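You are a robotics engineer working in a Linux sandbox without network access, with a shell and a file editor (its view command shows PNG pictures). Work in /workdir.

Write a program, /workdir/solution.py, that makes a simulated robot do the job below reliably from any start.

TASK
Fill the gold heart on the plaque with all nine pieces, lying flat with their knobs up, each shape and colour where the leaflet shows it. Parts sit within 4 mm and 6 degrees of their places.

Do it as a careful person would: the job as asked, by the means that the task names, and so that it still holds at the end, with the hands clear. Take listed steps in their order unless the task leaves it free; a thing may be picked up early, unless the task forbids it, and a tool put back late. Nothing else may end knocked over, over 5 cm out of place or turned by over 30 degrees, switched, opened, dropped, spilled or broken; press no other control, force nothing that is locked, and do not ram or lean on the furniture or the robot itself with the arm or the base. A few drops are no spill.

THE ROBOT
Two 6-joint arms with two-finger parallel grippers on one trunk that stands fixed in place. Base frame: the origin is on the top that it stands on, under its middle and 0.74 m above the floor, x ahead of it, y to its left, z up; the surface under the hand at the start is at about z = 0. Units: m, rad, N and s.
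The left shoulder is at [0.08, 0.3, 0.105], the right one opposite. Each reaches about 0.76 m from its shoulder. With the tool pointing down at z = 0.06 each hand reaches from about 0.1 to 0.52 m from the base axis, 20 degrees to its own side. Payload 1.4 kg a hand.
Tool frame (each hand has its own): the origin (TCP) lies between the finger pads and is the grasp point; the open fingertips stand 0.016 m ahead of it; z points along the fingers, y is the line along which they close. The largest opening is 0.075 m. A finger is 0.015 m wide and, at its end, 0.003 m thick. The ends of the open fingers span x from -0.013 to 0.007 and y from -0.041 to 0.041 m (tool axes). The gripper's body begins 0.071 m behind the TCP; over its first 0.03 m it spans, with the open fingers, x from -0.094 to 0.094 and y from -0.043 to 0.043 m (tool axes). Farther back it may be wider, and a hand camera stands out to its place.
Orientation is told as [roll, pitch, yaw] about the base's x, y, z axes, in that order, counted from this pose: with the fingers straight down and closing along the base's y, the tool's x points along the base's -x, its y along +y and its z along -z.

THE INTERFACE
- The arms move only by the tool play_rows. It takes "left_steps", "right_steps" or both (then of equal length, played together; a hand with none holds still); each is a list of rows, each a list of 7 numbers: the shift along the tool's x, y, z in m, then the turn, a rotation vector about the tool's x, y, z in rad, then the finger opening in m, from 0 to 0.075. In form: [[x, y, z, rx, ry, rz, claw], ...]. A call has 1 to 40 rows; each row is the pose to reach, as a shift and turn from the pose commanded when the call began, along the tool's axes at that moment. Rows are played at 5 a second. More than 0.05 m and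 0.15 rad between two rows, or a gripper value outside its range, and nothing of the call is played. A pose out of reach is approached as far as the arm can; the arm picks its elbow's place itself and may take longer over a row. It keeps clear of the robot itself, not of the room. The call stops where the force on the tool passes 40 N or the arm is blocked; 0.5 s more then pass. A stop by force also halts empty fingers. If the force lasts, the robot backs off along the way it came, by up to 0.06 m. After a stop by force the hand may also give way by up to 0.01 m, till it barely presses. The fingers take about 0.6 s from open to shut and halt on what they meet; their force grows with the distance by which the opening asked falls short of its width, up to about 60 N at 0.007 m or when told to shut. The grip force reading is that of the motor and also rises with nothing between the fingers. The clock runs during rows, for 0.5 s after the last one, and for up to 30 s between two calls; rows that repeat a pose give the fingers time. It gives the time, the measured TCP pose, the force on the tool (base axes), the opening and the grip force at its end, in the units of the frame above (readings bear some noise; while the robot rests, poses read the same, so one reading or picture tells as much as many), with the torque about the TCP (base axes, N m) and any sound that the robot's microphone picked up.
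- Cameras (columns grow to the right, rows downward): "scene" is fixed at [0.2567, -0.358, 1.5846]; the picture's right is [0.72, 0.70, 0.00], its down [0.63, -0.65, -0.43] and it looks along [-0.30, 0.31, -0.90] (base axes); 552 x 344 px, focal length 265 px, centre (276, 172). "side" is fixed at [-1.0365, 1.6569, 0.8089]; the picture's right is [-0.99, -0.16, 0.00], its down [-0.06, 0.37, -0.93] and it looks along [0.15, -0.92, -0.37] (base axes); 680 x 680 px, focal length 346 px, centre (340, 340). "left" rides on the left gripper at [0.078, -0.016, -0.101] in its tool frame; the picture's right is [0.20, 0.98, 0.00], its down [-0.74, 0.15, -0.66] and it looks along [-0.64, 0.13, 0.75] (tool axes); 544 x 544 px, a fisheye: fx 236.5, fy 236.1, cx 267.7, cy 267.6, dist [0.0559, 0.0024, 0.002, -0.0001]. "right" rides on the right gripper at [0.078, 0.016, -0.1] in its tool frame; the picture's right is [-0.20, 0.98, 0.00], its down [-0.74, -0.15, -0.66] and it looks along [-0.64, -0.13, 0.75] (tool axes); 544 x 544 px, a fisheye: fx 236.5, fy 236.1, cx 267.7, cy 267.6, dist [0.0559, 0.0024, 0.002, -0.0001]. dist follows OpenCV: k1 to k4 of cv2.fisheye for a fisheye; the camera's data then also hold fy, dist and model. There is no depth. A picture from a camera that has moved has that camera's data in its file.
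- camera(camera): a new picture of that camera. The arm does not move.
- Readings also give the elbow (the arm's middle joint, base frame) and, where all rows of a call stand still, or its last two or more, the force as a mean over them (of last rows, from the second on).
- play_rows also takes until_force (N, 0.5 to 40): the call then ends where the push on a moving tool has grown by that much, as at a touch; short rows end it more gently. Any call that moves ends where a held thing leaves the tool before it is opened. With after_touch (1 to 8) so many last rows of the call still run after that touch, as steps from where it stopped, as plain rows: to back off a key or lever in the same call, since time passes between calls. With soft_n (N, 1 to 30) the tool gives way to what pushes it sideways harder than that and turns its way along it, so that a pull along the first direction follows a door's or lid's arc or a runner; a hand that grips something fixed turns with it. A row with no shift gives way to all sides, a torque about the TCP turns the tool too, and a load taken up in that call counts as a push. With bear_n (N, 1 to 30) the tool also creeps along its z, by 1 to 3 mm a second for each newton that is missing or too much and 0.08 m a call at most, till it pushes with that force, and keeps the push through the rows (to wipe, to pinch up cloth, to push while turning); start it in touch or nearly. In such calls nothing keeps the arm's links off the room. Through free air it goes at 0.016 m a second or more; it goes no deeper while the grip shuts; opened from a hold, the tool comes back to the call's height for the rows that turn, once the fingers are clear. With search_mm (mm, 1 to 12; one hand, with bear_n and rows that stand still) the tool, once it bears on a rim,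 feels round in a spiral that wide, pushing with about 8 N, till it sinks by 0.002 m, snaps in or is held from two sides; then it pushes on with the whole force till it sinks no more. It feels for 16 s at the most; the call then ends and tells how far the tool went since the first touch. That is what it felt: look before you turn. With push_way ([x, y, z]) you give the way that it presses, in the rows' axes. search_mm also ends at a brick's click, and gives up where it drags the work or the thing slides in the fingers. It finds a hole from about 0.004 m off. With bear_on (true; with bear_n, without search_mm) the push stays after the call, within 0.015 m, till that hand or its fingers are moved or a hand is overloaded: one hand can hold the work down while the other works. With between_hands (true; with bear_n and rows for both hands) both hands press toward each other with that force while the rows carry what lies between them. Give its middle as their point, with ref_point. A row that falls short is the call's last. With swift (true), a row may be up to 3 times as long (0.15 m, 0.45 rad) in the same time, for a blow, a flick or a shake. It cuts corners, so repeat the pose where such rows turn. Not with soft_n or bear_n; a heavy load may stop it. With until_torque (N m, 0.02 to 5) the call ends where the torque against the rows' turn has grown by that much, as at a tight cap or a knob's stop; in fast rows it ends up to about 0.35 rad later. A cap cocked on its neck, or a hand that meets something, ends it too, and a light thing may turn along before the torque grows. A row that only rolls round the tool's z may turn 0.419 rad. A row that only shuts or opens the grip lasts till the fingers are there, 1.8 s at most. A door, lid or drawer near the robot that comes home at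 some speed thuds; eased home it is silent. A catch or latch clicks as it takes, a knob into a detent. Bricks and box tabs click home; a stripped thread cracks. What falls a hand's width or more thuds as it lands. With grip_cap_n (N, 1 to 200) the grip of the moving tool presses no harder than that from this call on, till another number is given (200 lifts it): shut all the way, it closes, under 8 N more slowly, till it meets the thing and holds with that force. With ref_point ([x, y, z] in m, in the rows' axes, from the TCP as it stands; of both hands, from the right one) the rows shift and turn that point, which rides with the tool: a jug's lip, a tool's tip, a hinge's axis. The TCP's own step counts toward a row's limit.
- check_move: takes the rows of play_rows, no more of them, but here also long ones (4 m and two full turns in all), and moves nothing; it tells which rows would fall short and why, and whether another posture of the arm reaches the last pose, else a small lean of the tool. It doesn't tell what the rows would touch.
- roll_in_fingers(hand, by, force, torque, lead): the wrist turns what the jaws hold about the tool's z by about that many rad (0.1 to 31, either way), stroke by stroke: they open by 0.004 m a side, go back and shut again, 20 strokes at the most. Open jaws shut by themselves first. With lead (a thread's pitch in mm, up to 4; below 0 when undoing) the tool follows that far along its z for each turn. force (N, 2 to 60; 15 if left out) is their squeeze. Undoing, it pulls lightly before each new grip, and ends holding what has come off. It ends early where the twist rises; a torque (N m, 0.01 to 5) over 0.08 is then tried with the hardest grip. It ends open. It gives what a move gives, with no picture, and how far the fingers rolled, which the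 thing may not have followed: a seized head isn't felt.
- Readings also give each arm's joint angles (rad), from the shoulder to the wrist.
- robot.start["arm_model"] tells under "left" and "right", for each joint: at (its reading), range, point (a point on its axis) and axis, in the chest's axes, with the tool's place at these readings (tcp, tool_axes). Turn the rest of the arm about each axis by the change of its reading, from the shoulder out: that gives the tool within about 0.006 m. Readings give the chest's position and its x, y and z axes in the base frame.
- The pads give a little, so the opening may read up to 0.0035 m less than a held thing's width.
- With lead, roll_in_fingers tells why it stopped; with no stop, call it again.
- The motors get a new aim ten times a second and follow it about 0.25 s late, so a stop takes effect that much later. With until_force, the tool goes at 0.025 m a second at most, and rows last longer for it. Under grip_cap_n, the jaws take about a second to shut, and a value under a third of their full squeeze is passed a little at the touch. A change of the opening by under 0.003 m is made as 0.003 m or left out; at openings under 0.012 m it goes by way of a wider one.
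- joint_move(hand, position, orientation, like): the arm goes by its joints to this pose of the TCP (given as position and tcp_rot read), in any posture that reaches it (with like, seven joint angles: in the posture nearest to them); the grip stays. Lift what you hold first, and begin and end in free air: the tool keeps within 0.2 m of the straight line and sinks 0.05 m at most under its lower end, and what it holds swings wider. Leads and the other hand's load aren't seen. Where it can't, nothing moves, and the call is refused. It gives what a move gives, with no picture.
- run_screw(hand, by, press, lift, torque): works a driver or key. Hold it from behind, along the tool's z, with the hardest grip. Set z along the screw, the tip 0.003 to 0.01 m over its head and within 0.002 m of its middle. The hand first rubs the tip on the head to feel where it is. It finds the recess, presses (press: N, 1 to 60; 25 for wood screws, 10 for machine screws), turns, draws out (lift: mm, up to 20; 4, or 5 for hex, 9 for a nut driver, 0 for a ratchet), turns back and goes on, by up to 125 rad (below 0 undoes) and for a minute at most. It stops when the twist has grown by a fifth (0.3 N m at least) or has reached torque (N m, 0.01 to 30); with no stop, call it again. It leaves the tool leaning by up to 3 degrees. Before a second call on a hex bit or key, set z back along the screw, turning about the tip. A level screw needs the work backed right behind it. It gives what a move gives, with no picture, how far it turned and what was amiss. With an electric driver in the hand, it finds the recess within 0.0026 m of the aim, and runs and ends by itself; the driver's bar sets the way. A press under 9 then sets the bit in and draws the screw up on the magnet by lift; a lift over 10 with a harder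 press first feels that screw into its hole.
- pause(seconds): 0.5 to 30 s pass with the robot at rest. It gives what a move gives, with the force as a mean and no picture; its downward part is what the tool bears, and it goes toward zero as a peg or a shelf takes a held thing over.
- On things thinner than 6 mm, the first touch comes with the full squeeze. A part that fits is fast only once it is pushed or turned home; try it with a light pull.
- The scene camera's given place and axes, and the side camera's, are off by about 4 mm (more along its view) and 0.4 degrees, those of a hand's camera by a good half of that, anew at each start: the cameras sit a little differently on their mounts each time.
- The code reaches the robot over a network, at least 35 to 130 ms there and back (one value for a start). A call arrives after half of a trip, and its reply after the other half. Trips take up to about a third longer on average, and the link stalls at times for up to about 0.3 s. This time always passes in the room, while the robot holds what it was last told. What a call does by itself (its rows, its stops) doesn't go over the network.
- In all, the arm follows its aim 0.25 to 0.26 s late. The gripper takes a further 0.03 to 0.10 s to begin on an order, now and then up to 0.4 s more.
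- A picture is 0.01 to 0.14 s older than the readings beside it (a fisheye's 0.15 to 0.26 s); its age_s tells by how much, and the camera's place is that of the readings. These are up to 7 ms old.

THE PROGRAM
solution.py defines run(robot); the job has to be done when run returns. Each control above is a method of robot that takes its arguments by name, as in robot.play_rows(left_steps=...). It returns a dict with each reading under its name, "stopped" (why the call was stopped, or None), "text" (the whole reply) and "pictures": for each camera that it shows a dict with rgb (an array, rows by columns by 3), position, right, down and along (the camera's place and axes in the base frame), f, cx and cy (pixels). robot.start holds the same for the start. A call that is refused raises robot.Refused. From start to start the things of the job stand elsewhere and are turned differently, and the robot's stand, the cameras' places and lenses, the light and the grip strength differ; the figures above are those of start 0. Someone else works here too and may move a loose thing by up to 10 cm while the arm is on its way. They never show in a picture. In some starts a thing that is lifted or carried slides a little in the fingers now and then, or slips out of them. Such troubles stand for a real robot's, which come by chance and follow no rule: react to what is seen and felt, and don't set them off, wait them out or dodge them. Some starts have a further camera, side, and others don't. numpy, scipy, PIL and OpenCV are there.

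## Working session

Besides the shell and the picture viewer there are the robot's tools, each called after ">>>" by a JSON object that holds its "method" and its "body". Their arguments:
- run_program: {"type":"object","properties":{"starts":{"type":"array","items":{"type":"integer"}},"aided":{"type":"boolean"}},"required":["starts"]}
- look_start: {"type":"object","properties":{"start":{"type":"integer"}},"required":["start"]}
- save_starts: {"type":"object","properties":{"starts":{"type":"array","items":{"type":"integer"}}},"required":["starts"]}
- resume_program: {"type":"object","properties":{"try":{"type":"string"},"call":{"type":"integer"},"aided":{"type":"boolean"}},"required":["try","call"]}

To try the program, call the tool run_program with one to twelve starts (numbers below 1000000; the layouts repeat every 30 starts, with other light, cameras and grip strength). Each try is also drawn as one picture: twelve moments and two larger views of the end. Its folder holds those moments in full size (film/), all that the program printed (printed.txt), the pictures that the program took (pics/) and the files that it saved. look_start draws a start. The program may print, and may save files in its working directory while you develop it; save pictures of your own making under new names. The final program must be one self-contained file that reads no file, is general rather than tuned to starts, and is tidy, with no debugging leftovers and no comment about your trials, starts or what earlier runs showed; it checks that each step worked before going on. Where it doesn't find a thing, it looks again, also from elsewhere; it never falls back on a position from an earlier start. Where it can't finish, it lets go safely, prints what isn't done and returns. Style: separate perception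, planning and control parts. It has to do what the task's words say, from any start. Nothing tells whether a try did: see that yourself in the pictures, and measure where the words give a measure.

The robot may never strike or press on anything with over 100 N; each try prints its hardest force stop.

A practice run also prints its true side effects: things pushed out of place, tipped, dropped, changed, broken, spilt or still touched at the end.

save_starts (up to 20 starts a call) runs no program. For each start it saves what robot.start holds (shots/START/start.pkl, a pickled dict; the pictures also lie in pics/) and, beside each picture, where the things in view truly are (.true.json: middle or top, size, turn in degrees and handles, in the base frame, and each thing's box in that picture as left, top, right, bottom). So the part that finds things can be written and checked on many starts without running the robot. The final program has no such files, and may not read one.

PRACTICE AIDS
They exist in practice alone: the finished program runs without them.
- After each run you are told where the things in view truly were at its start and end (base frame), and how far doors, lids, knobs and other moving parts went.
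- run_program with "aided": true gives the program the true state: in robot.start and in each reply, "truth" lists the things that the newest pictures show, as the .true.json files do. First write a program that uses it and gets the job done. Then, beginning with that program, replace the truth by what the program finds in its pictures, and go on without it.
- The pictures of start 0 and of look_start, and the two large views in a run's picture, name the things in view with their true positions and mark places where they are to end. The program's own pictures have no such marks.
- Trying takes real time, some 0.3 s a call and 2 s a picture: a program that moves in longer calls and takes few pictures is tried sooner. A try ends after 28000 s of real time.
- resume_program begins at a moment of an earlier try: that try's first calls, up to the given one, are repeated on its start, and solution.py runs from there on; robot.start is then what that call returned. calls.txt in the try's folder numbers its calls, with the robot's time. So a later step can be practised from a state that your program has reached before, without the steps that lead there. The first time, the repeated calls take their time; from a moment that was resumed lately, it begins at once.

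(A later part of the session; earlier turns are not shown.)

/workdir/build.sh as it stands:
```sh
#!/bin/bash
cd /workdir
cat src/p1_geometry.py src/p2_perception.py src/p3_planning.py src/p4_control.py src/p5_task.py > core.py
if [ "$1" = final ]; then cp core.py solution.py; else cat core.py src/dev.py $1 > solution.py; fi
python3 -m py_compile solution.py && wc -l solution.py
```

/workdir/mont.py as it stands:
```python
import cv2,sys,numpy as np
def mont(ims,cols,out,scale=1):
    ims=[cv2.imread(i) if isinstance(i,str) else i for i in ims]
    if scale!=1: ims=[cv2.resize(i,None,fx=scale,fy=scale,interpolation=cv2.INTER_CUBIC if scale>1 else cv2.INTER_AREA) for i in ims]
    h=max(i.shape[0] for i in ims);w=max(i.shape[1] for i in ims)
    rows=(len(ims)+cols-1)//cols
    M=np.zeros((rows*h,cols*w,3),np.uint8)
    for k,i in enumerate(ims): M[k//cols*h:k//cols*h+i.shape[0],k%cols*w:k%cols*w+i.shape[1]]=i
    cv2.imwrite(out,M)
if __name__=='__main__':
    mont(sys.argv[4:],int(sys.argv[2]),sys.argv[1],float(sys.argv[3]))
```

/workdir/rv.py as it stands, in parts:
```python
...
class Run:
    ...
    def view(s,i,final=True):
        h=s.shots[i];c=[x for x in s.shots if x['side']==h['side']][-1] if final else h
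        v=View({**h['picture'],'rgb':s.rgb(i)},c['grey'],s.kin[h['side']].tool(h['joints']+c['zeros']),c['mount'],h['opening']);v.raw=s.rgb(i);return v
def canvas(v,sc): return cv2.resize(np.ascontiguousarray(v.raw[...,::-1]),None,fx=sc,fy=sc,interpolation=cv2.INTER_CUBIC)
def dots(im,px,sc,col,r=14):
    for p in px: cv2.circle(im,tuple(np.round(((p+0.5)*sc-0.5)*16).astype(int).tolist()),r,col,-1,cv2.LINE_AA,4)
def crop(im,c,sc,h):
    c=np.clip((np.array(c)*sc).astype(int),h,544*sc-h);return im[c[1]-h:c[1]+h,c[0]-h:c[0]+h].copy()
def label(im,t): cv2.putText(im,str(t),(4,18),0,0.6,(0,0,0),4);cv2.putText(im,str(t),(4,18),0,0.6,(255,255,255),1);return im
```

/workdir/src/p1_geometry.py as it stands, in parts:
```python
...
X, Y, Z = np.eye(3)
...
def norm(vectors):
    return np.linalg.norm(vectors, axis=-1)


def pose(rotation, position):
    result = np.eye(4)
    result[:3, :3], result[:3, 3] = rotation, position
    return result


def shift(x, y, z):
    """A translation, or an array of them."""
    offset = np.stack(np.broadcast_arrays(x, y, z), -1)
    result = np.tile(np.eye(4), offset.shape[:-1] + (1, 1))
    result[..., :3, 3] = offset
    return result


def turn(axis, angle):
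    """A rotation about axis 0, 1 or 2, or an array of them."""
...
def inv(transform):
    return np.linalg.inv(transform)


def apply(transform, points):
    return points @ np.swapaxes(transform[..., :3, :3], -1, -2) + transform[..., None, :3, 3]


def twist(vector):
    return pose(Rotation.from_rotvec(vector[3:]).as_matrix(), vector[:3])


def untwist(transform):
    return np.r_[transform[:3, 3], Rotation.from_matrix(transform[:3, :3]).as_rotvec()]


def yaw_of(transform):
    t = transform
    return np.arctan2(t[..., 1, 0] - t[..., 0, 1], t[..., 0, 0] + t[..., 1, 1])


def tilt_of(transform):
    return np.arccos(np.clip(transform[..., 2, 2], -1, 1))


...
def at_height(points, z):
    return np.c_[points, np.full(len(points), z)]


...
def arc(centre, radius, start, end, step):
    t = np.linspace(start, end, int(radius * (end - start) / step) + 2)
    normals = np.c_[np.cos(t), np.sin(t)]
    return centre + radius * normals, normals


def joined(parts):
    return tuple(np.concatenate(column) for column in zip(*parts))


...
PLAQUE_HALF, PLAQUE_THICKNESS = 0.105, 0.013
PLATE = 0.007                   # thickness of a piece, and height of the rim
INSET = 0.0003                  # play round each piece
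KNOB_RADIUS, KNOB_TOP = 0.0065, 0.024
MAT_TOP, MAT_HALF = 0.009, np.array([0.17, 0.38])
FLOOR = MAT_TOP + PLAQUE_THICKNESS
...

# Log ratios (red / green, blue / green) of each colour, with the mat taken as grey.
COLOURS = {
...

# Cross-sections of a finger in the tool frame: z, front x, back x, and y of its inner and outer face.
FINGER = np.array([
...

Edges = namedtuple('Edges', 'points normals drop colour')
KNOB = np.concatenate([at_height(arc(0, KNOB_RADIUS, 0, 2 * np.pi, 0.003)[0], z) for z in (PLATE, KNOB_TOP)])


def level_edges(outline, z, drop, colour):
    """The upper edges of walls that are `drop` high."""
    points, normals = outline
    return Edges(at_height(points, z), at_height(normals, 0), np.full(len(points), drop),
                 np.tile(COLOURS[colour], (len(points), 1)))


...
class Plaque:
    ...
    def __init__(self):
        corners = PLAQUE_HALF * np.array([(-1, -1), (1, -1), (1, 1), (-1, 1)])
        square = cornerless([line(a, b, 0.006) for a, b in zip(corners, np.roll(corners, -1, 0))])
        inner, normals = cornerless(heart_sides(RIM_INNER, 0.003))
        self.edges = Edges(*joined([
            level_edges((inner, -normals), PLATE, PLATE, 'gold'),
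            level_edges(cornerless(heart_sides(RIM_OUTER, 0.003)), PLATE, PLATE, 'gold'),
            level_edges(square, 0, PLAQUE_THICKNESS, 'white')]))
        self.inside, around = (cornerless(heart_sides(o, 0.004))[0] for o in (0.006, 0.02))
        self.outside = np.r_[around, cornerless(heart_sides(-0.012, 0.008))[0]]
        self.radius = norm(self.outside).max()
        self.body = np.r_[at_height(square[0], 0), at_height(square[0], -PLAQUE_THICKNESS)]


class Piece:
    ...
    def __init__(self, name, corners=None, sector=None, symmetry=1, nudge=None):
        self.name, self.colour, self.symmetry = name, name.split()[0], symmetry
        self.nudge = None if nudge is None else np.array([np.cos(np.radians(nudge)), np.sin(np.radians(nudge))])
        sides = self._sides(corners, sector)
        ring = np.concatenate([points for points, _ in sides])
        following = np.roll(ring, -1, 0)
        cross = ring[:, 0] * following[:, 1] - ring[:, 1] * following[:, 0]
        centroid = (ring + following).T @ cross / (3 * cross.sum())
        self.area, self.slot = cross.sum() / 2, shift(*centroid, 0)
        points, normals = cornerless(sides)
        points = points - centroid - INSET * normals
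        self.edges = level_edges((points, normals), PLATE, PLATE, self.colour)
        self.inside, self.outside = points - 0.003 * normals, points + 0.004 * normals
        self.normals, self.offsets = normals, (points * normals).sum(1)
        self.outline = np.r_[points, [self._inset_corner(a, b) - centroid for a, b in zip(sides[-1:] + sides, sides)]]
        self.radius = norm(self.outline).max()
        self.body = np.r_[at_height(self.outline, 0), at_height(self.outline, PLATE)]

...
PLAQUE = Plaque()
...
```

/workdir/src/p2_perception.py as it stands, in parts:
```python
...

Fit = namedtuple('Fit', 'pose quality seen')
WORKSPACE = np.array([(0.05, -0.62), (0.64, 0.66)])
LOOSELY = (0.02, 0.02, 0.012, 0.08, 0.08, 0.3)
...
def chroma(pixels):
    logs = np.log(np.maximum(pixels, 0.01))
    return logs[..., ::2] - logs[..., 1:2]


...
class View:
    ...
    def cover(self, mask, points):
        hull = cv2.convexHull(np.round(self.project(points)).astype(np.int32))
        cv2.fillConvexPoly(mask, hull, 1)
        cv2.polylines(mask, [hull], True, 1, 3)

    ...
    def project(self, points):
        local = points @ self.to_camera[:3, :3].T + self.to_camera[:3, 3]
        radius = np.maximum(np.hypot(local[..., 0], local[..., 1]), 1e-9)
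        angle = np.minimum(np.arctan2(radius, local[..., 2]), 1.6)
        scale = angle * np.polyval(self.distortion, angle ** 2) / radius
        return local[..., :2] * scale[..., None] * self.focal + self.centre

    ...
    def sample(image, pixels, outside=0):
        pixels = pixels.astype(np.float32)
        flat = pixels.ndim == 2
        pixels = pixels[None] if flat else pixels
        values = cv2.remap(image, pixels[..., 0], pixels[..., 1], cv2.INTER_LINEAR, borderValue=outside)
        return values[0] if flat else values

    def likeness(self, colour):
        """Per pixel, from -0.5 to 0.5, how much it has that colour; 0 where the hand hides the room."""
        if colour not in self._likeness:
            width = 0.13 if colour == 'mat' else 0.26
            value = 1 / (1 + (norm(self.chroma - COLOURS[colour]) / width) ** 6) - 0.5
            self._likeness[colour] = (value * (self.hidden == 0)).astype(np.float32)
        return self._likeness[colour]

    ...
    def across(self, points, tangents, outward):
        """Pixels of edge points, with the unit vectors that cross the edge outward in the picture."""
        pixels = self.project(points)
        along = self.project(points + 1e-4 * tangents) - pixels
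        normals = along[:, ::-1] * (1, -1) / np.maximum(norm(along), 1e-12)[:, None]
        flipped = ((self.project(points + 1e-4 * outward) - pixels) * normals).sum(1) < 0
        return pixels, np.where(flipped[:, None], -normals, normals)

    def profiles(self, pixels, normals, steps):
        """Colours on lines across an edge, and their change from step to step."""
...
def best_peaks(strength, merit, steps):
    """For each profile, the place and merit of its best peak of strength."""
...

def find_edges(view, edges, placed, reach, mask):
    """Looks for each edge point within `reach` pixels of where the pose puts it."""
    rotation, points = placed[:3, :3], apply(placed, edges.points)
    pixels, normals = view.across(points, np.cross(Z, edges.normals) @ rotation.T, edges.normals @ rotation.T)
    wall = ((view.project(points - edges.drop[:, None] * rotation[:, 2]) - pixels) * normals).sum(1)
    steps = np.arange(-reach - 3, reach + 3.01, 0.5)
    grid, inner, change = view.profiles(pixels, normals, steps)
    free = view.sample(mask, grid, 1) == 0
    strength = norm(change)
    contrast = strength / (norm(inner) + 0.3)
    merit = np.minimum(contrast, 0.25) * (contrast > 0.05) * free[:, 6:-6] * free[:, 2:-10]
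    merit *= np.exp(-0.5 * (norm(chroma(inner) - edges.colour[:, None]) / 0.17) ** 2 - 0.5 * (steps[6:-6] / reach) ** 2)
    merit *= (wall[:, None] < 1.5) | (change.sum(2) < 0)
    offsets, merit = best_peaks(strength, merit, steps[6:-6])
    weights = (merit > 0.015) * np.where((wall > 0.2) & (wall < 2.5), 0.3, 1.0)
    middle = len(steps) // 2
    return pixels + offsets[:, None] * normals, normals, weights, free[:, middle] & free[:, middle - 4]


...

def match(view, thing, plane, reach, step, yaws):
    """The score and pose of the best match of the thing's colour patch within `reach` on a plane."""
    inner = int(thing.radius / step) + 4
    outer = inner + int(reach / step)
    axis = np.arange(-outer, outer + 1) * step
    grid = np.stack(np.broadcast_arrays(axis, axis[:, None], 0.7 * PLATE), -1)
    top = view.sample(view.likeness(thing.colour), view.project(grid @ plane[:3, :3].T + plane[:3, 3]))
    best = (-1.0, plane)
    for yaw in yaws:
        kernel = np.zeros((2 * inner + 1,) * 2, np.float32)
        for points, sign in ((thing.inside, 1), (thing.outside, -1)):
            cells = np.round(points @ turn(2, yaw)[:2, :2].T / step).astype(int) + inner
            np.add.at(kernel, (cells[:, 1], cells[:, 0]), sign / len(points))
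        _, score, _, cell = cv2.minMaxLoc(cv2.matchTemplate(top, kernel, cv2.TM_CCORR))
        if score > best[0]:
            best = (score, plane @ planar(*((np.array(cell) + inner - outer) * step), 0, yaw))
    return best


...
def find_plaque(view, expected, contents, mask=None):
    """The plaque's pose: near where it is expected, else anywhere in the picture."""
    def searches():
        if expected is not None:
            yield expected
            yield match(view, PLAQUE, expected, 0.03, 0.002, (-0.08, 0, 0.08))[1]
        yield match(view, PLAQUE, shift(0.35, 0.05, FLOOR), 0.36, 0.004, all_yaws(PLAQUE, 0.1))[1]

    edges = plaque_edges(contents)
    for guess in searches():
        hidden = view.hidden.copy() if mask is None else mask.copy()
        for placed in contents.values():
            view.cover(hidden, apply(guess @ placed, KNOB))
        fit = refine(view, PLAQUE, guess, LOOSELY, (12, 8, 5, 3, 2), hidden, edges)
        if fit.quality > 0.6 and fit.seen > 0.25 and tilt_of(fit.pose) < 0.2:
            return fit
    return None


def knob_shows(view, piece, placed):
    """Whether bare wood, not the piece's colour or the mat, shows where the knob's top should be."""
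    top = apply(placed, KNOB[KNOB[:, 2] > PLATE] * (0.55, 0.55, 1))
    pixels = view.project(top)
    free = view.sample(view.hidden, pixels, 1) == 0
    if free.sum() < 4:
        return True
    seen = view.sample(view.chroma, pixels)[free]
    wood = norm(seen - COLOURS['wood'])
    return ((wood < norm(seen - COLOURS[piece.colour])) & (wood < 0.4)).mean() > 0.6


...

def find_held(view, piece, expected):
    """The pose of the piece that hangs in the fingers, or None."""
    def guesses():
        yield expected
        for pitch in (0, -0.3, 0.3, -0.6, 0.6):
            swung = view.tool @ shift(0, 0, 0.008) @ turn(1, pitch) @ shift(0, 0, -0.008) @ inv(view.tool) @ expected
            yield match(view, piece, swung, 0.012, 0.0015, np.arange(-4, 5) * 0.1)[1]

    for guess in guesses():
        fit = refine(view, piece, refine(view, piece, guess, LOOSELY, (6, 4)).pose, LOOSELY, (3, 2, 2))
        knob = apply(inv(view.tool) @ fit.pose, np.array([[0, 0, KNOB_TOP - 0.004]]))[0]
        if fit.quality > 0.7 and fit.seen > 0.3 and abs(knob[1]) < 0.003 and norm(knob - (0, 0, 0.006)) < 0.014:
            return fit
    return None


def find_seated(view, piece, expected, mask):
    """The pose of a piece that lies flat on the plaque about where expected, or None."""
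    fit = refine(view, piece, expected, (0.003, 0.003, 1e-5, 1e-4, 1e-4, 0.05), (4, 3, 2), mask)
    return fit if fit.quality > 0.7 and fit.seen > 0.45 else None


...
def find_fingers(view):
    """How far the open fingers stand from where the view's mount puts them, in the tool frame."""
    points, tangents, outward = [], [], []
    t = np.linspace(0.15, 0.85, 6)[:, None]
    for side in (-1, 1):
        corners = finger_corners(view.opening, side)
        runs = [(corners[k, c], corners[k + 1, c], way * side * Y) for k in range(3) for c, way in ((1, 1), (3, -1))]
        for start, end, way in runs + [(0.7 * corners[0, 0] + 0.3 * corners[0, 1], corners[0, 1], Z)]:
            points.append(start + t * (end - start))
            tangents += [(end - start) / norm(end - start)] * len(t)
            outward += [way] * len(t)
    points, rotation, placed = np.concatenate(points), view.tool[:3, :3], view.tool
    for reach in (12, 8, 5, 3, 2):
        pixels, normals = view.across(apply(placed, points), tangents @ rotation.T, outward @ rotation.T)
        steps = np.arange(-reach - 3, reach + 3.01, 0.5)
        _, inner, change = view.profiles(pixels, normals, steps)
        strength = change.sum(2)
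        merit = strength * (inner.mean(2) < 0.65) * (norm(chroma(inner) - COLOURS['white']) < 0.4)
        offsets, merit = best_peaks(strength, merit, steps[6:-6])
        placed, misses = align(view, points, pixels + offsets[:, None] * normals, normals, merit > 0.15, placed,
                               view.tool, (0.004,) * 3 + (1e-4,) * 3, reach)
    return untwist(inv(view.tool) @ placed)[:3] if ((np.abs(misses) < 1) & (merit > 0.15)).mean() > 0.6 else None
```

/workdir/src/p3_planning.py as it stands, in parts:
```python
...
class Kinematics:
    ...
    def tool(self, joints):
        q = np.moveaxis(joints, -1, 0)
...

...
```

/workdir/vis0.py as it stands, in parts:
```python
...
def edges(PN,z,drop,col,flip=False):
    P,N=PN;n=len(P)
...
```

```bash
cd /workdir; cp -r src src_v1; python3 - <<'E'
import re
s=open('src/p1_geometry.py').read()
s=s.replace("""PLATE = 0.007                   # thickness of a piece, and height of the rim
INSET = 0.0003                  # play round each piece
KNOB_RADIUS, KNOB_TOP = 0.0065, 0.024
""","""RIM = 0.007                     # height of the rim
PLATE, BEVEL = 0.008, 0.001     # thickness of a piece, and how much of it is bevelled below
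INSET = 0.0003                  # play round each piece
KNOB_RADIUS, KNOB_TOP = 0.006, 0.024
""")
a=s.index('# Log ratios');b=s.index('# Cross-sections')
s=s[:a]+"""# Each colour from glare to shade, as log ratios (red / green, blue / green) with the mat taken as grey.
COLOURS = {name: np.reshape(ends, (2, 2)) for name, ends in {
    'mat': (0.01, -0.01, -0.01, 0.01), 'white': (0.07, -0.09, 0.15, -0.20), 'wood': (0.20, -0.28, 0.28, -0.40),
    'gold': (0.15, -0.68, 0.30, -0.80), 'yellow': (0.08, -0.82, 0.30, -1.04), 'orange': (0.48, -0.67, 0.65, -0.74),
    'red': (1.04, 0.00, 0.93, -0.10), 'pink': (0.38, 0.09, 0.55, 0.09), 'purple': (0.42, 0.53, 0.36, 0.47),
    'blue': (-0.28, 0.43, -0.22, 0.34), 'teal': (-0.65, -0.03, -0.53, -0.04), 'green': (-0.43, -0.58, -0.37, -0.60),
}.items()}

"""+s[b:]
s=s.replace("""Edges = namedtuple('Edges', 'points normals drop colour')
KNOB = np.concatenate([at_height(arc(0, KNOB_RADIUS, 0, 2 * np.pi, 0.003)[0], z) for z in (PLATE, KNOB_TOP)])
""","""Edges = namedtuple('Edges', 'points normals drop colour')
""")
s=s.replace("np.tile(COLOURS[colour], (len(points), 1)))\n","""np.tile(COLOURS[colour], (len(points), 1, 1)))


KNOB_EDGES = level_edges(arc(0, KNOB_RADIUS, 0.2, 2 * np.pi, 0.0015), KNOB_TOP - BEVEL, KNOB_TOP - BEVEL - PLATE, 'wood')
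KNOB = np.concatenate([at_height(KNOB_EDGES.points[::2, :2], z) for z in (PLATE, KNOB_TOP)])
""")
s=s.replace("level_edges((inner, -normals), PLATE, PLATE, 'gold')","level_edges((inner, -normals), RIM, RIM, 'gold')").replace("0.003)), PLATE, PLATE, 'gold')","0.003)), RIM, RIM, 'gold')")
s=s.replace("level_edges((points, normals), PLATE, PLATE, self.colour)","level_edges((points, normals), PLATE, PLATE - BEVEL, self.colour)")
open('src/p1_geometry.py','w').write(s)

s=open('src/p2_perception.py').read()
s=s.replace("""Fit = namedtuple('Fit', 'pose quality seen')
""","""Fit = namedtuple('Fit', 'pose quality seen knob')
Marks = namedtuple('Marks', 'points pixels normals weights counted')
""")
s=s.replace("""    logs = np.log(np.maximum(pixels, 0.01))
    return logs[..., ::2] - logs[..., 1:2]
""","""    logs = np.log(np.maximum(pixels, 0) + 0.09)
    return logs[..., ::2] - logs[..., 1:2]


def off_colour(ratios, colour):
    \"\"\"How far these log ratios lie from a colour's range.\"\"\"
    offset, span = ratios - colour[..., 0, :], colour[..., 1, :] - colour[..., 0, :]
    along = np.clip((offset * span).sum(-1) / (span * span).sum(-1), 0, 1)
    return norm(offset - along[..., None] * span)
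""")
s=s.replace("""            width = 0.13 if colour == 'mat' else 0.26
            value = 1 / (1 + (norm(self.chroma - COLOURS[colour]) / width) ** 6) - 0.5
""","""            width = 0.11 if colour == 'mat' else 0.19
            value = 1 / (1 + (off_colour(self.chroma, COLOURS[colour]) / width) ** 6) - 0.5
""")
a=s.index('def find_edges');b=s.index('def match')
s=s[:a]+'''def trace(view, edges, placed, reach, mask, clear, creases=True):
    """Looks for each edge point within `reach` pixels of where the pose puts it.

    Where a wall stands `clear` of other things, the outline is taken from the change of hue, which
    shading doesn't disturb, and the wall's upper edge is a second mark. Elsewhere that edge is the only one.
    """
    rotation, feet = placed[:3, :3], edges.points - edges.drop[:, None] * Z
    tops, normals = view.across(apply(placed, edges.points), np.cross(Z, edges.normals) @ rotation.T,
                                edges.normals @ rotation.T)
    wall = ((view.project(apply(placed, feet)) - tops) * normals).sum(1)
    clear = np.broadcast_to(clear, wall.shape)
    index = np.r_[np.arange(len(wall)), np.flatnonzero(clear & (wall > max(3, reach)) & creases)]
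    first, wall, clear, normals = np.arange(len(index)) < len(wall), wall[index], clear[index], normals[index]
    points = np.where((first & clear & (wall > 0))[:, None], feet[index], edges.points[index])
    pixels, steps = view.project(apply(placed, points)), np.arange(-reach - 3, reach + 3.01, 0.5)
    grid, inner, change = view.profiles(pixels, normals, steps)
    free = view.sample(mask, grid, 1) == 0
    whole, hue = norm(change), norm(np.cross(change, inner)) / np.maximum(norm(inner), 0.01)
    strength = np.where((first & clear)[:, None], 1.6 * hue, whole)
    contrast = strength / (norm(inner) + 0.3)
    merit = np.minimum(contrast, 0.25) * (contrast > 0.05) * free[:, 6:-6] * free[:, 2:-10]
    merit *= np.exp(-0.5 * (off_colour(chroma(inner), edges.colour[index, None]) / 0.12) ** 2
                    - 0.5 * (steps[6:-6] / reach) ** 2)
    merit *= np.where(clear[:, None], first[:, None] | (hue < 0.25 * whole), (wall[:, None] < 1.5) | (change.sum(2) < 0))
    offsets, merit = best_peaks(strength, merit, steps[6:-6])
    weights = (merit > 0.015) * np.where(~first | ~clear & (wall > 0.2) & (wall < 2.5), 0.3, 1.0)
    middle = len(steps) // 2
    return Marks(points, pixels + offsets[:, None] * normals, normals, weights,
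                 first & free[:, middle] & free[:, middle - 4])


def misses_of(view, marks, placed):
    return ((view.project(apply(placed, marks.points)) - marks.pixels) * marks.normals).sum(-1)


def align(view, marks, placed, prior, spread, noise, frame):
    """Moves a pose till its points lie on the marks. `spread` is the prior's doubt along the axes of a frame on it."""
    stiffness, back = 1 / np.square(spread), inv(frame)
    nudges = frame @ np.array([np.eye(4)] + [twist(1e-5 * e) for e in np.eye(6)]) @ back
    for step in range(4):
        misses = misses_of(view, marks, placed @ nudges)
        slope = (misses[1:] - misses[0]) / 1e-5
        scale = max(0.5, noise / (3 + step))
        weighted = slope * marks.weights / (1 + (misses[0] / scale) ** 2) ** 2 / scale ** 2
        pull = weighted @ misses[0] + stiffness * untwist(back @ inv(prior) @ placed @ frame)
        placed = placed @ frame @ twist(-np.linalg.solve(weighted @ slope.T + np.diag(stiffness), pull)) @ back
    return placed


def hit_counts(view, marks, placed):
    """How many of the marks that should show lie on the model, and how many should show."""
    hits = (np.abs(misses_of(view, marks, placed)) < 0.8) & (marks.weights > 0) & marks.counted
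    return hits.sum(), max(marks.counted.sum(), 1)


def refine(view, piece, guess, spread, reaches, mask=None, clear=True, frame=np.eye(4), start=None):
    """Fits a piece to the picture, given a guess that is `spread` uncertain."""
    placed, mask = guess if start is None else start, view.hidden if mask is None else mask
    for reach in reaches:
        behind_knob = mask.copy()
        view.cover(behind_knob, apply(placed, KNOB))
        plate = trace(view, piece.edges, placed, reach, behind_knob, clear)
        knob = trace(view, KNOB_EDGES, placed, reach, mask, True, False)
        placed = align(view, Marks(*joined([plate, knob])), placed, guess, spread, reach, frame)
    (hits, shown), knob = hit_counts(view, plate, placed), hit_counts(view, knob, placed)
    return Fit(placed, hits / shown, hits / len(piece.edges.points), knob[0] / knob[1])


'''+s[b:]
s=s.replace("""        fit = refine(view, PLAQUE, guess, LOOSELY, (12, 8, 5, 3, 2), hidden, edges)
        if fit.quality > 0.6 and fit.seen > 0.25 and tilt_of(fit.pose) < 0.2:
            return fit
""","""        placed = guess
        for reach in (12, 8, 5, 3, 2):
            marks = trace(view, edges, placed, reach, hidden, False)
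            placed = align(view, marks, placed, guess, LOOSELY, reach, np.eye(4))
        hits, shown = hit_counts(view, marks, placed)
        if hits > max(0.6 * shown, 0.25 * len(edges.points)) and tilt_of(placed) < 0.2:
            return placed
""").replace("for placed in contents.values():\n            view.cover(hidden, apply(guess @ placed, KNOB))","for content in contents.values():\n            view.cover(hidden, apply(guess @ content, KNOB))")
s=s.replace("""    wood = norm(seen - COLOURS['wood'])
    return ((wood < norm(seen - COLOURS[piece.colour])) & (wood < 0.4)).mean() > 0.6""","""    wood = off_colour(seen, COLOURS['wood'])
    return ((wood < off_colour(seen, COLOURS[piece.colour])) & (wood < 0.3)).mean() > 0.6""")
s=s.replace("(norm(chroma(inner) - COLOURS['white']) < 0.4)","(off_colour(chroma(inner), COLOURS['white']) < 0.3)")
s=s.replace("""        placed, misses = align(view, points, pixels + offsets[:, None] * normals, normals, merit > 0.15, placed,
                               view.tool, (0.004,) * 3 + (1e-4,) * 3, reach)
    return untwist(inv(view.tool) @ placed)[:3] if ((np.abs(misses) < 1) & (merit > 0.15)).mean() > 0.6 else None""","""        marks = Marks(points, pixels + offsets[:, None] * normals, normals, merit > 0.15, np.ones(len(points), bool))
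        placed = align(view, marks, placed, view.tool, (0.004,) * 3 + (1e-4,) * 3, reach, np.eye(4))
    hits, shown = hit_counts(view, marks, placed)
    return untwist(inv(view.tool) @ placed)[:3] if hits > 0.55 * shown else None""")
a=s.index('def find_held');b=s.index('def find_seated')
s=s[:a]+'''def between_pads(grip):
    """The nearest grip that has the knob flat between the pads, and in it a frame on the knob with y along theirs."""
    axis = grip[:3, 2] * (1, 0, 1) / np.hypot(grip[0, 2], grip[2, 2])
    frame = pose(np.c_[np.cross(Y, axis), Y, axis], apply(grip, 0.7 * KNOB_TOP * Z[None])[0] * (1, 0, 1))
    local = shift(0, 0, 0.7 * KNOB_TOP) @ turn(2, yaw_of(inv(grip) @ frame))
    return frame @ inv(local), local


def find_held(view, piece, grip, doubt):
    """The fit of the piece that hangs in the fingers, or None; `doubt` scales how far it may be from that grip."""
    grip, frame = between_pads(grip)
    expected, spread = view.tool @ grip, np.array([0.002, 0, 0.001, 0, 0.015, 0.05]) * doubt + (0, 4e-4, 0, 0.006, 0, 0)

    def guesses():
        yield expected, spread
        for pitch in (0, -0.25, 0.25, -0.5, 0.5):
            swung = expected @ frame @ turn(1, pitch) @ inv(frame)
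            matched = match(view, piece, swung, 0.012, 0.0015, np.arange(-5, 6) * 0.1)[1]
            yield view.tool @ between_pads(inv(view.tool) @ matched)[0], (0.005, 4e-4, 0.005, 0.006, 0.2, 0.2)

    best = None
    for guess, spread in guesses():
        fit = refine(view, piece, guess, spread, (6, 4, 3, 2, 2), frame=between_pads(inv(view.tool) @ guess)[1])
        if fit.seen > 0.3 and fit.quality > (best.quality + 0.03 if best else 0.65):
            best = fit
            if fit.quality > 0.88:
                break
    return best


'''+s[b:]
open('src/p2_perception.py','w').write(s)
E
./build.sh; cat > q.py <<'E'
from rv import *
r=Run('011')
prev=None
for i,(p,g) in r.held.items():
    v=r.view(i)
    if prev is None or prev[0]!=i-1 and prev[0]!=i-2 or prev[1] is not p or i==40: first=g@shift(0,0,-0.001);ref=None
    f=find_held(v,p,first,1.0);prev=(i,p)
    if not f: print(i,p.name,'NONE');continue
    G=inv(v.tool)@f.pose
    if ref is None: ref=G;first=G
    m=trace(v,KNOB_EDGES,f.pose,2,v.hidden,True,False);ms=misses_of(v,m,f.pose);top=m.points[:,2]>0.02;w=m.weights>0
    print(i,p.name[:10],f'q{f.quality:.2f} s{f.seen:.2f} k{f.knob:.2f}',untwist(inv(ref)@G)*1e3,f'tilt {tilt_of(f.pose):.3f}','top',(w&top).sum(),np.median(ms[w&top]).round(2) if (w&top).any() else '','base',(w&~top).sum(),np.median(ms[w&~top]).round(2) if (w&~top).any() else '')
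E
time python3 q.py
```

```text
1503 solution.py
14 teal squar q1.00 s0.77 k1.00 [ 0.  0.  0. -0. -0.  0.] tilt 0.008 top 6 -0.0 base 8 0.14
15 teal squar q1.00 s0.77 k1.00 [ 0.4  0.1 -0.6 -3.4 -7.2 -0.6] tilt 0.030 top 6 0.14 base 8 -0.13
16 teal squar q1.00 s0.77 k1.00 [-0.  -0.1 -0.  -3.4 -8.1  0.1] tilt 0.010 top 6 0.05 base 8 -0.0
17 teal squar q1.00 s0.77 k1.00 [ 0.2 -0.1 -0.3 -5.7 -6.4  0.2] tilt 0.011 top 6 0.15 base 8 -0.07
18 teal squar q0.99 s0.76 k0.31 [  0.7   0.5  -0.5 -12.9   9.9   1.5] tilt 0.041 top 6 1.02 base 7 -1.09
19 teal squar q0.68 s0.53 k0.54 [ -1.4  -1.5   2.6 -17.4  17.1  -1.8] tilt 0.031 top 4 1.36 base 7 -0.43
20 teal squar q1.00 s0.77 k1.00 [ 0.  -0.2 -0.1 -5.8 -4.3  0.7] tilt 0.016 top 6 -0.03 base 8 -0.12
21 teal squar q0.86 s0.66 k0.00 [  0.8   0.7   2.6   0.4 -18.4  -0.7] tilt 0.008 top 1 1.57 base 0 
22 teal squar q0.97 s0.76 k0.14 [ -0.7  -0.9   0.4   8.1 -45.   -1.7] tilt 0.040 top 4 -1.48 base 8 1.29
23 teal squar q1.00 s0.77 k1.00 [ 0.2 -0.1 -0.2 -5.7 -5.4  1.9] tilt 0.021 top 6 0.1 base 8 -0.02
24 teal squar q0.94 s0.72 k0.00 [  0.1  -0.1   0.7 -20.6  38.2   4.3] tilt 0.071 top 0  base 6 -1.52
25 teal squar q0.69 s0.53 k1.00 [-0.1 -0.3  0.1 -4.7 -8.5  0.9] tilt 0.004 top 5 0.27 base 8 0.04
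26 teal squar q1.00 s0.77 k1.00 [ 0.2 -0.2 -0.2 -6.5 -7.3  1.6] tilt 0.024 top 6 0.06 base 8 -0.15
27 teal squar q0.86 s0.65 k0.00 [ -0.2  -0.2   4.5  -1.4 -18.9   0.5] tilt 0.012 top 0  base 0 
31 orange lon q0.93 s0.62 k0.46 [-0.  0.  0.  0.  0. -0.] tilt 0.003 top 6 0.26 base 1 -0.33
32 orange lon q0.99 s0.67 k0.42 [ 0.7 -0.4  0.9 -5.1 -3.2 -2.1] tilt 0.010 top 6 0.11 base 0 
33 orange lon q0.79 s0.53 k0.23 [ 0.5 -0.4  0.9 -6.3 -9.3 -4.8] tilt 0.015 top 6 0.78 base 0 
34 orange lon q0.76 s0.50 k0.00 [-0.3  0.6 -0.1 -5.  -8.8 -0.8] tilt 0.027 top 6 1.15 base 0 
35 orange lon q0.87 s0.57 k0.00 [  0.3  -0.1   1.9 -27.7 -45.6   3.9] tilt 0.054 top 0  base 0 
39 purple sla q1.00 s0.68 k0.92 [-0. -0.  0. -0.  0. -0.] tilt 0.023 top 4 -0.05 base 8 0.07
40 purple sla q0.97 s0.65 k0.69 [ 0.  0.  0.  0. -0. -0.] tilt 0.022 top 5 -0.88 base 8 0.15
41 purple sla q0.97 s0.65 k0.77 [-0.1 -0.1  0.3 -2.6  3.3 -1.3] tilt 0.003 top 5 -1.0 base 8 0.07
42 purple sla q0.96 s0.64 k0.77 [ 0.   0.   0.1 -2.   2.2 -1.7] tilt 0.005 top 6 -0.77 base 7 -0.0
43 purple sla q0.77 s0.52 k0.92 [-0.8 -2.2  3.4 -2.4 -2.  -1. ] tilt 0.032 top 6 -0.23 base 7 -0.1
44 purple sla q0.81 s0.54 k1.00 [ 0.  -0.   0.4  0.9 -1.  -0.4] tilt 0.006 top 5 -0.35 base 8 -0.11
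57 pink quart q1.00 s0.73 k0.91 [ 0. -0.  0. -0. -0. -0.] tilt 0.008 top 4 0.11 base 6 0.21
58 pink quart q0.89 s0.65 k1.00 [ -0.1  -0.1   0.4   1.6 -11.3   4.7] tilt 0.016 top 5 0.33 base 6 -0.01
59 pink quart q0.92 s0.67 k1.00 [-1.1 -0.2  1.2 -3.9  8.1  5.2] tilt 0.063 top 6 0.19 base 7 0.38
60 pink quart q0.90 s0.65 k1.00 [-0.7  0.2  0.4 25.  20.4 30.5] tilt 0.090 top 5 0.24 base 7 0.37
61 pink quart q0.80 s0.58 k0.85 [ -1.6  -0.2   1.7 -10.8  26.1  10.3] tilt 0.038 top 6 0.17 base 7 0.36
62 pink quart q0.87 s0.62 k1.00 [-0.7 -0.   0.7 -3.6 11.8 13.6] tilt 0.090 top 6 0.47 base 7 0.16
63 pink quart q0.81 s0.59 k1.00 [-0.3 -0.1  0.3 -1.4 -0.1  5.5] tilt 0.079 top 5 0.21 base 6 0.12
64 pink quart q0.80 s0.58 k0.77 [-1.7 -0.2  1.8 -8.5 20.  19.1] tilt 0.030 top 5 0.36 base 7 0.35
65 pink quart q0.88 s0.62 k0.33 [ 3.3  1.1 -3.8 -1.3  0.8  7.9] tilt 0.012 top 5 0.56 base 6 -1.37
69 red quarte q0.98 s0.73 k0.94 [-0.  0.  0.  0.  0. -0.] tilt 0.007 top 5 -0.4 base 11 0.03
70 red quarte q0.98 s0.73 k0.94 [-0.1  0.1 -0.1  1.3  1.6 -2.6] tilt 0.014 top 5 -0.31 base 11 0.18
71 red quarte q0.88 s0.66 k1.00 [ 0.1 -0.1  0.1  1.5  5.8 -3.1] tilt 0.004 top 5 -0.48 base 11 0.19
72 red quarte q0.89 s0.66 k1.00 [ 0.1 -0.   0.2  2.5  4.4  0.9] tilt 0.015 top 5 -0.28 base 11 -0.04
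73 red quarte q0.78 s0.58 k1.00 [-0.   0.  -0.  -1.9 -1.2  5.4] tilt 0.014 top 5 -0.36 base 11 -0.14
74 red quarte q0.82 s0.59 k0.00 [-6.8  3.4 -2.1 -0.8  1.7 14.4] tilt 0.019 top 0  base 0 
78 blue quart q1.00 s0.73 k0.75 [ 0.  0.  0.  0. -0. -0.] tilt 0.015 top 5 -1.07 base 7 -0.05
79 blue quart q1.00 s0.73 k0.75 [ 0.1  0.2 -0.3 -1.1  0.3  0.4] tilt 0.037 top 5 -0.81 base 7 -0.1
80 blue quart q0.79 s0.59 k0.92 [ 0.  -0.3  0.4  0.4 -0.8  7.1] tilt 0.017 top 5 -0.4 base 7 0.08
81 blue quart q1.00 s0.74 k0.83 [ 0.1  0.2 -0.2  2.7 -1.  -2.7] tilt 0.002 top 5 -0.26 base 7 -0.12
87 blue quart q0.93 s0.67 k0.92 [ 0.  0.  0. -0. -0.  0.] tilt 0.009 top 5 -0.15 base 7 0.16
88 blue quart q0.93 s0.67 k0.83 [-0.1  0.1 -0.4  1.8  2.4 -1.9] tilt 0.006 top 5 0.37 base 7 0.25
89 blue quart q0.87 s0.62 k0.92 [ 0.1 -0.1  0.1 -0.1  0.9  0.3] tilt 0.009 top 5 0.11 base 7 0.22
90 blue quart q0.93 s0.67 k1.00 [  0.1  -0.9   0.7  -0.3   2.3 -11.7] tilt 0.012 top 5 0.42 base 7 0.45
91 blue quart q0.93 s0.67 k0.83 [-0.1 -0.9  0.7 -1.3  3.3 -0.2] tilt 0.040 top 6 0.51 base 6 0.29
92 blue quart q0.88 s0.62 k0.50 [ 0.3 -1.4  2.6 -0.3  6.3  5.3] tilt 0.062 top 4 1.47 base 6 -0.35
93 blue quart q0.85 s0.61 k0.55 [  0.9  -2.    2.9 -35.1 -29.    2.7] tilt 0.008 top 2 1.48 base 6 -0.22
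110 pink wedge q0.90 s0.70 k1.00 [-0.  0.  0. -0. -0.  0.] tilt 0.025 top 6 0.1 base 10 0.21
115 pink wedge q0.95 s0.62 k0.54 [ 0. -0.  0.  0. -0.  0.] tilt 0.127 top 7 1.4 base 7 -0.22
116 pink wedge q0.93 s0.61 k0.92 [ 0.6  0.9 -1.5 10.1 -9.7 -6.1] tilt 0.033 top 7 0.56 base 7 -0.02
117 pink wedge q0.95 s0.62 k0.62 [-0.5 -0.1  0.1  2.5 -1.2 -0.4] tilt 0.013 top 6 1.15 base 7 0.33
118 pink wedge q0.93 s0.59 k0.92 [  0.2   0.8  -1.   11.1 -10.1  -7.4] tilt 0.041 top 7 0.59 base 7 0.21
119 pink wedge q0.93 s0.59 k0.77 [ 0.2  0.8 -0.9  8.7 -7.5 -9.1] tilt 0.044 top 6 0.79 base 7 0.08
120 pink wedge q0.95 s0.61 k0.62 [  0.9   1.9  -1.8   8.9  -8.4 -15.5] tilt 0.046 top 6 0.62 base 6 -0.61
121 pink wedge q0.93 s0.61 k0.69 [ 0.1  0.6 -0.8  4.6 -3.2 -6.4] tilt 0.043 top 7 0.95 base 8 0.07
122 pink wedge q0.95 s0.61 k0.69 [ 0.2  0.7 -0.9  7.  -6.5 -3.5] tilt 0.055 top 6 0.45 base 7 0.13
123 pink wedge q0.93 s0.61 k0.85 [ 0.2  0.8 -0.9  7.9 -6.8 -6.3] tilt 0.042 top 6 0.69 base 7 0.02
124 pink wedge q0.76 s0.53 k0.54 [   1.8    2.4    0.4  184.9 -191.4  -16.8] tilt 0.262 top 1 -1.4 base 7 -0.08
125 pink wedge q0.95 s0.62 k0.85 [ 0.1  0.5 -0.6  7.2 -5.4 -5.6] tilt 0.034 top 7 0.44 base 8 0.11
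126 pink wedge q0.93 s0.61 k0.92 [ 0.3  0.9 -1.1 10.1 -9.3 -6.9] tilt 0.041 top 6 0.59 base 7 -0.03
127 pink wedge q0.95 s0.61 k0.69 [  0.4   1.3  -0.9   6.8  -5.4 -18.3] tilt 0.044 top 5 0.58 base 7 -0.7
128 pink wedge q0.93 s0.61 k0.92 [ 0.2  0.7 -0.8  8.7 -7.5 -7.2] tilt 0.038 top 5 0.38 base 7 0.04
129 pink wedge q0.93 s0.59 k0.85 [ 0.2  0.8 -0.9  9.7 -8.7 -2.5] tilt 0.055 top 5 0.51 base 7 0.09
130 pink wedge q0.93 s0.61 k0.92 [ 0.2  0.8 -1.   9.  -8.2 -4.2] tilt 0.052 top 5 0.21 base 7 -0.0
131 pink wedge q0.93 s0.59 k0.69 [ 0.3  0.8 -1.   8.8 -7.9 -4.3] tilt 0.033 top 7 0.92 base 6 0.07
132 pink wedge q0.72 s0.50 k0.46 [   1.7    1.7    2.2  218.1 -253.2  -20.9] tilt 0.324 top 0  base 7 -0.1
138 green wedg q1.00 s0.67 k0.85 [-0.  0.  0. -0.  0.  0.] tilt 0.015 top 4 -0.02 base 7 -0.05
real	0m10.721s
user	0m10.365s
sys	0m0.369s
```

```bash
cd /workdir; cat >> rv.py <<'E'
def showfit(v,p,T,clear=True,sc=6,h=330,mask=None,tag=''):
    im=canvas(v,sc);mask=v.hidden if mask is None else mask;m2=mask.copy();v.cover(m2,apply(T,KNOB))
    for m in (trace(v,p.edges,T,2,m2,clear),trace(v,KNOB_EDGES,T,2,mask,True,False)):
        ms=misses_of(v,m,T);w=m.weights>0
        dots(im,v.project(apply(T,m.points))[m.counted|w],sc,(255,255,255),14)
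        dots(im,m.pixels[w&(np.abs(ms)<0.8)],sc,(0,255,0),20);dots(im,m.pixels[w&(np.abs(ms)>=0.8)],sc,(0,0,255),28)
    return label(crop(im,v.project(apply(T,np.array([[0,0,PLATE]])))[0],sc,h),tag)
def grid(ims,n,out='v/a.png'): mont(ims,n,out)
E
cat > q.py <<'E'
from rv import *
r=Run('011')
ims=[]
for i,ref in ((19,14),(33,31),(43,41),(59,57),(60,57),(73,69),(91,87),(115,116),(40,41)):
    p,g=r.held[ref];v=r.view(ref);G=inv(v.tool)@find_held(v,p,g@shift(0,0,-0.001),1).pose
    v=r.view(i);ims.append(showfit(v,p,v.tool@G,tag=i))
grid(ims,3)
E
time python3 q.py
```

```text
real	0m2.447s
user	0m2.549s
sys	0m0.162s
```

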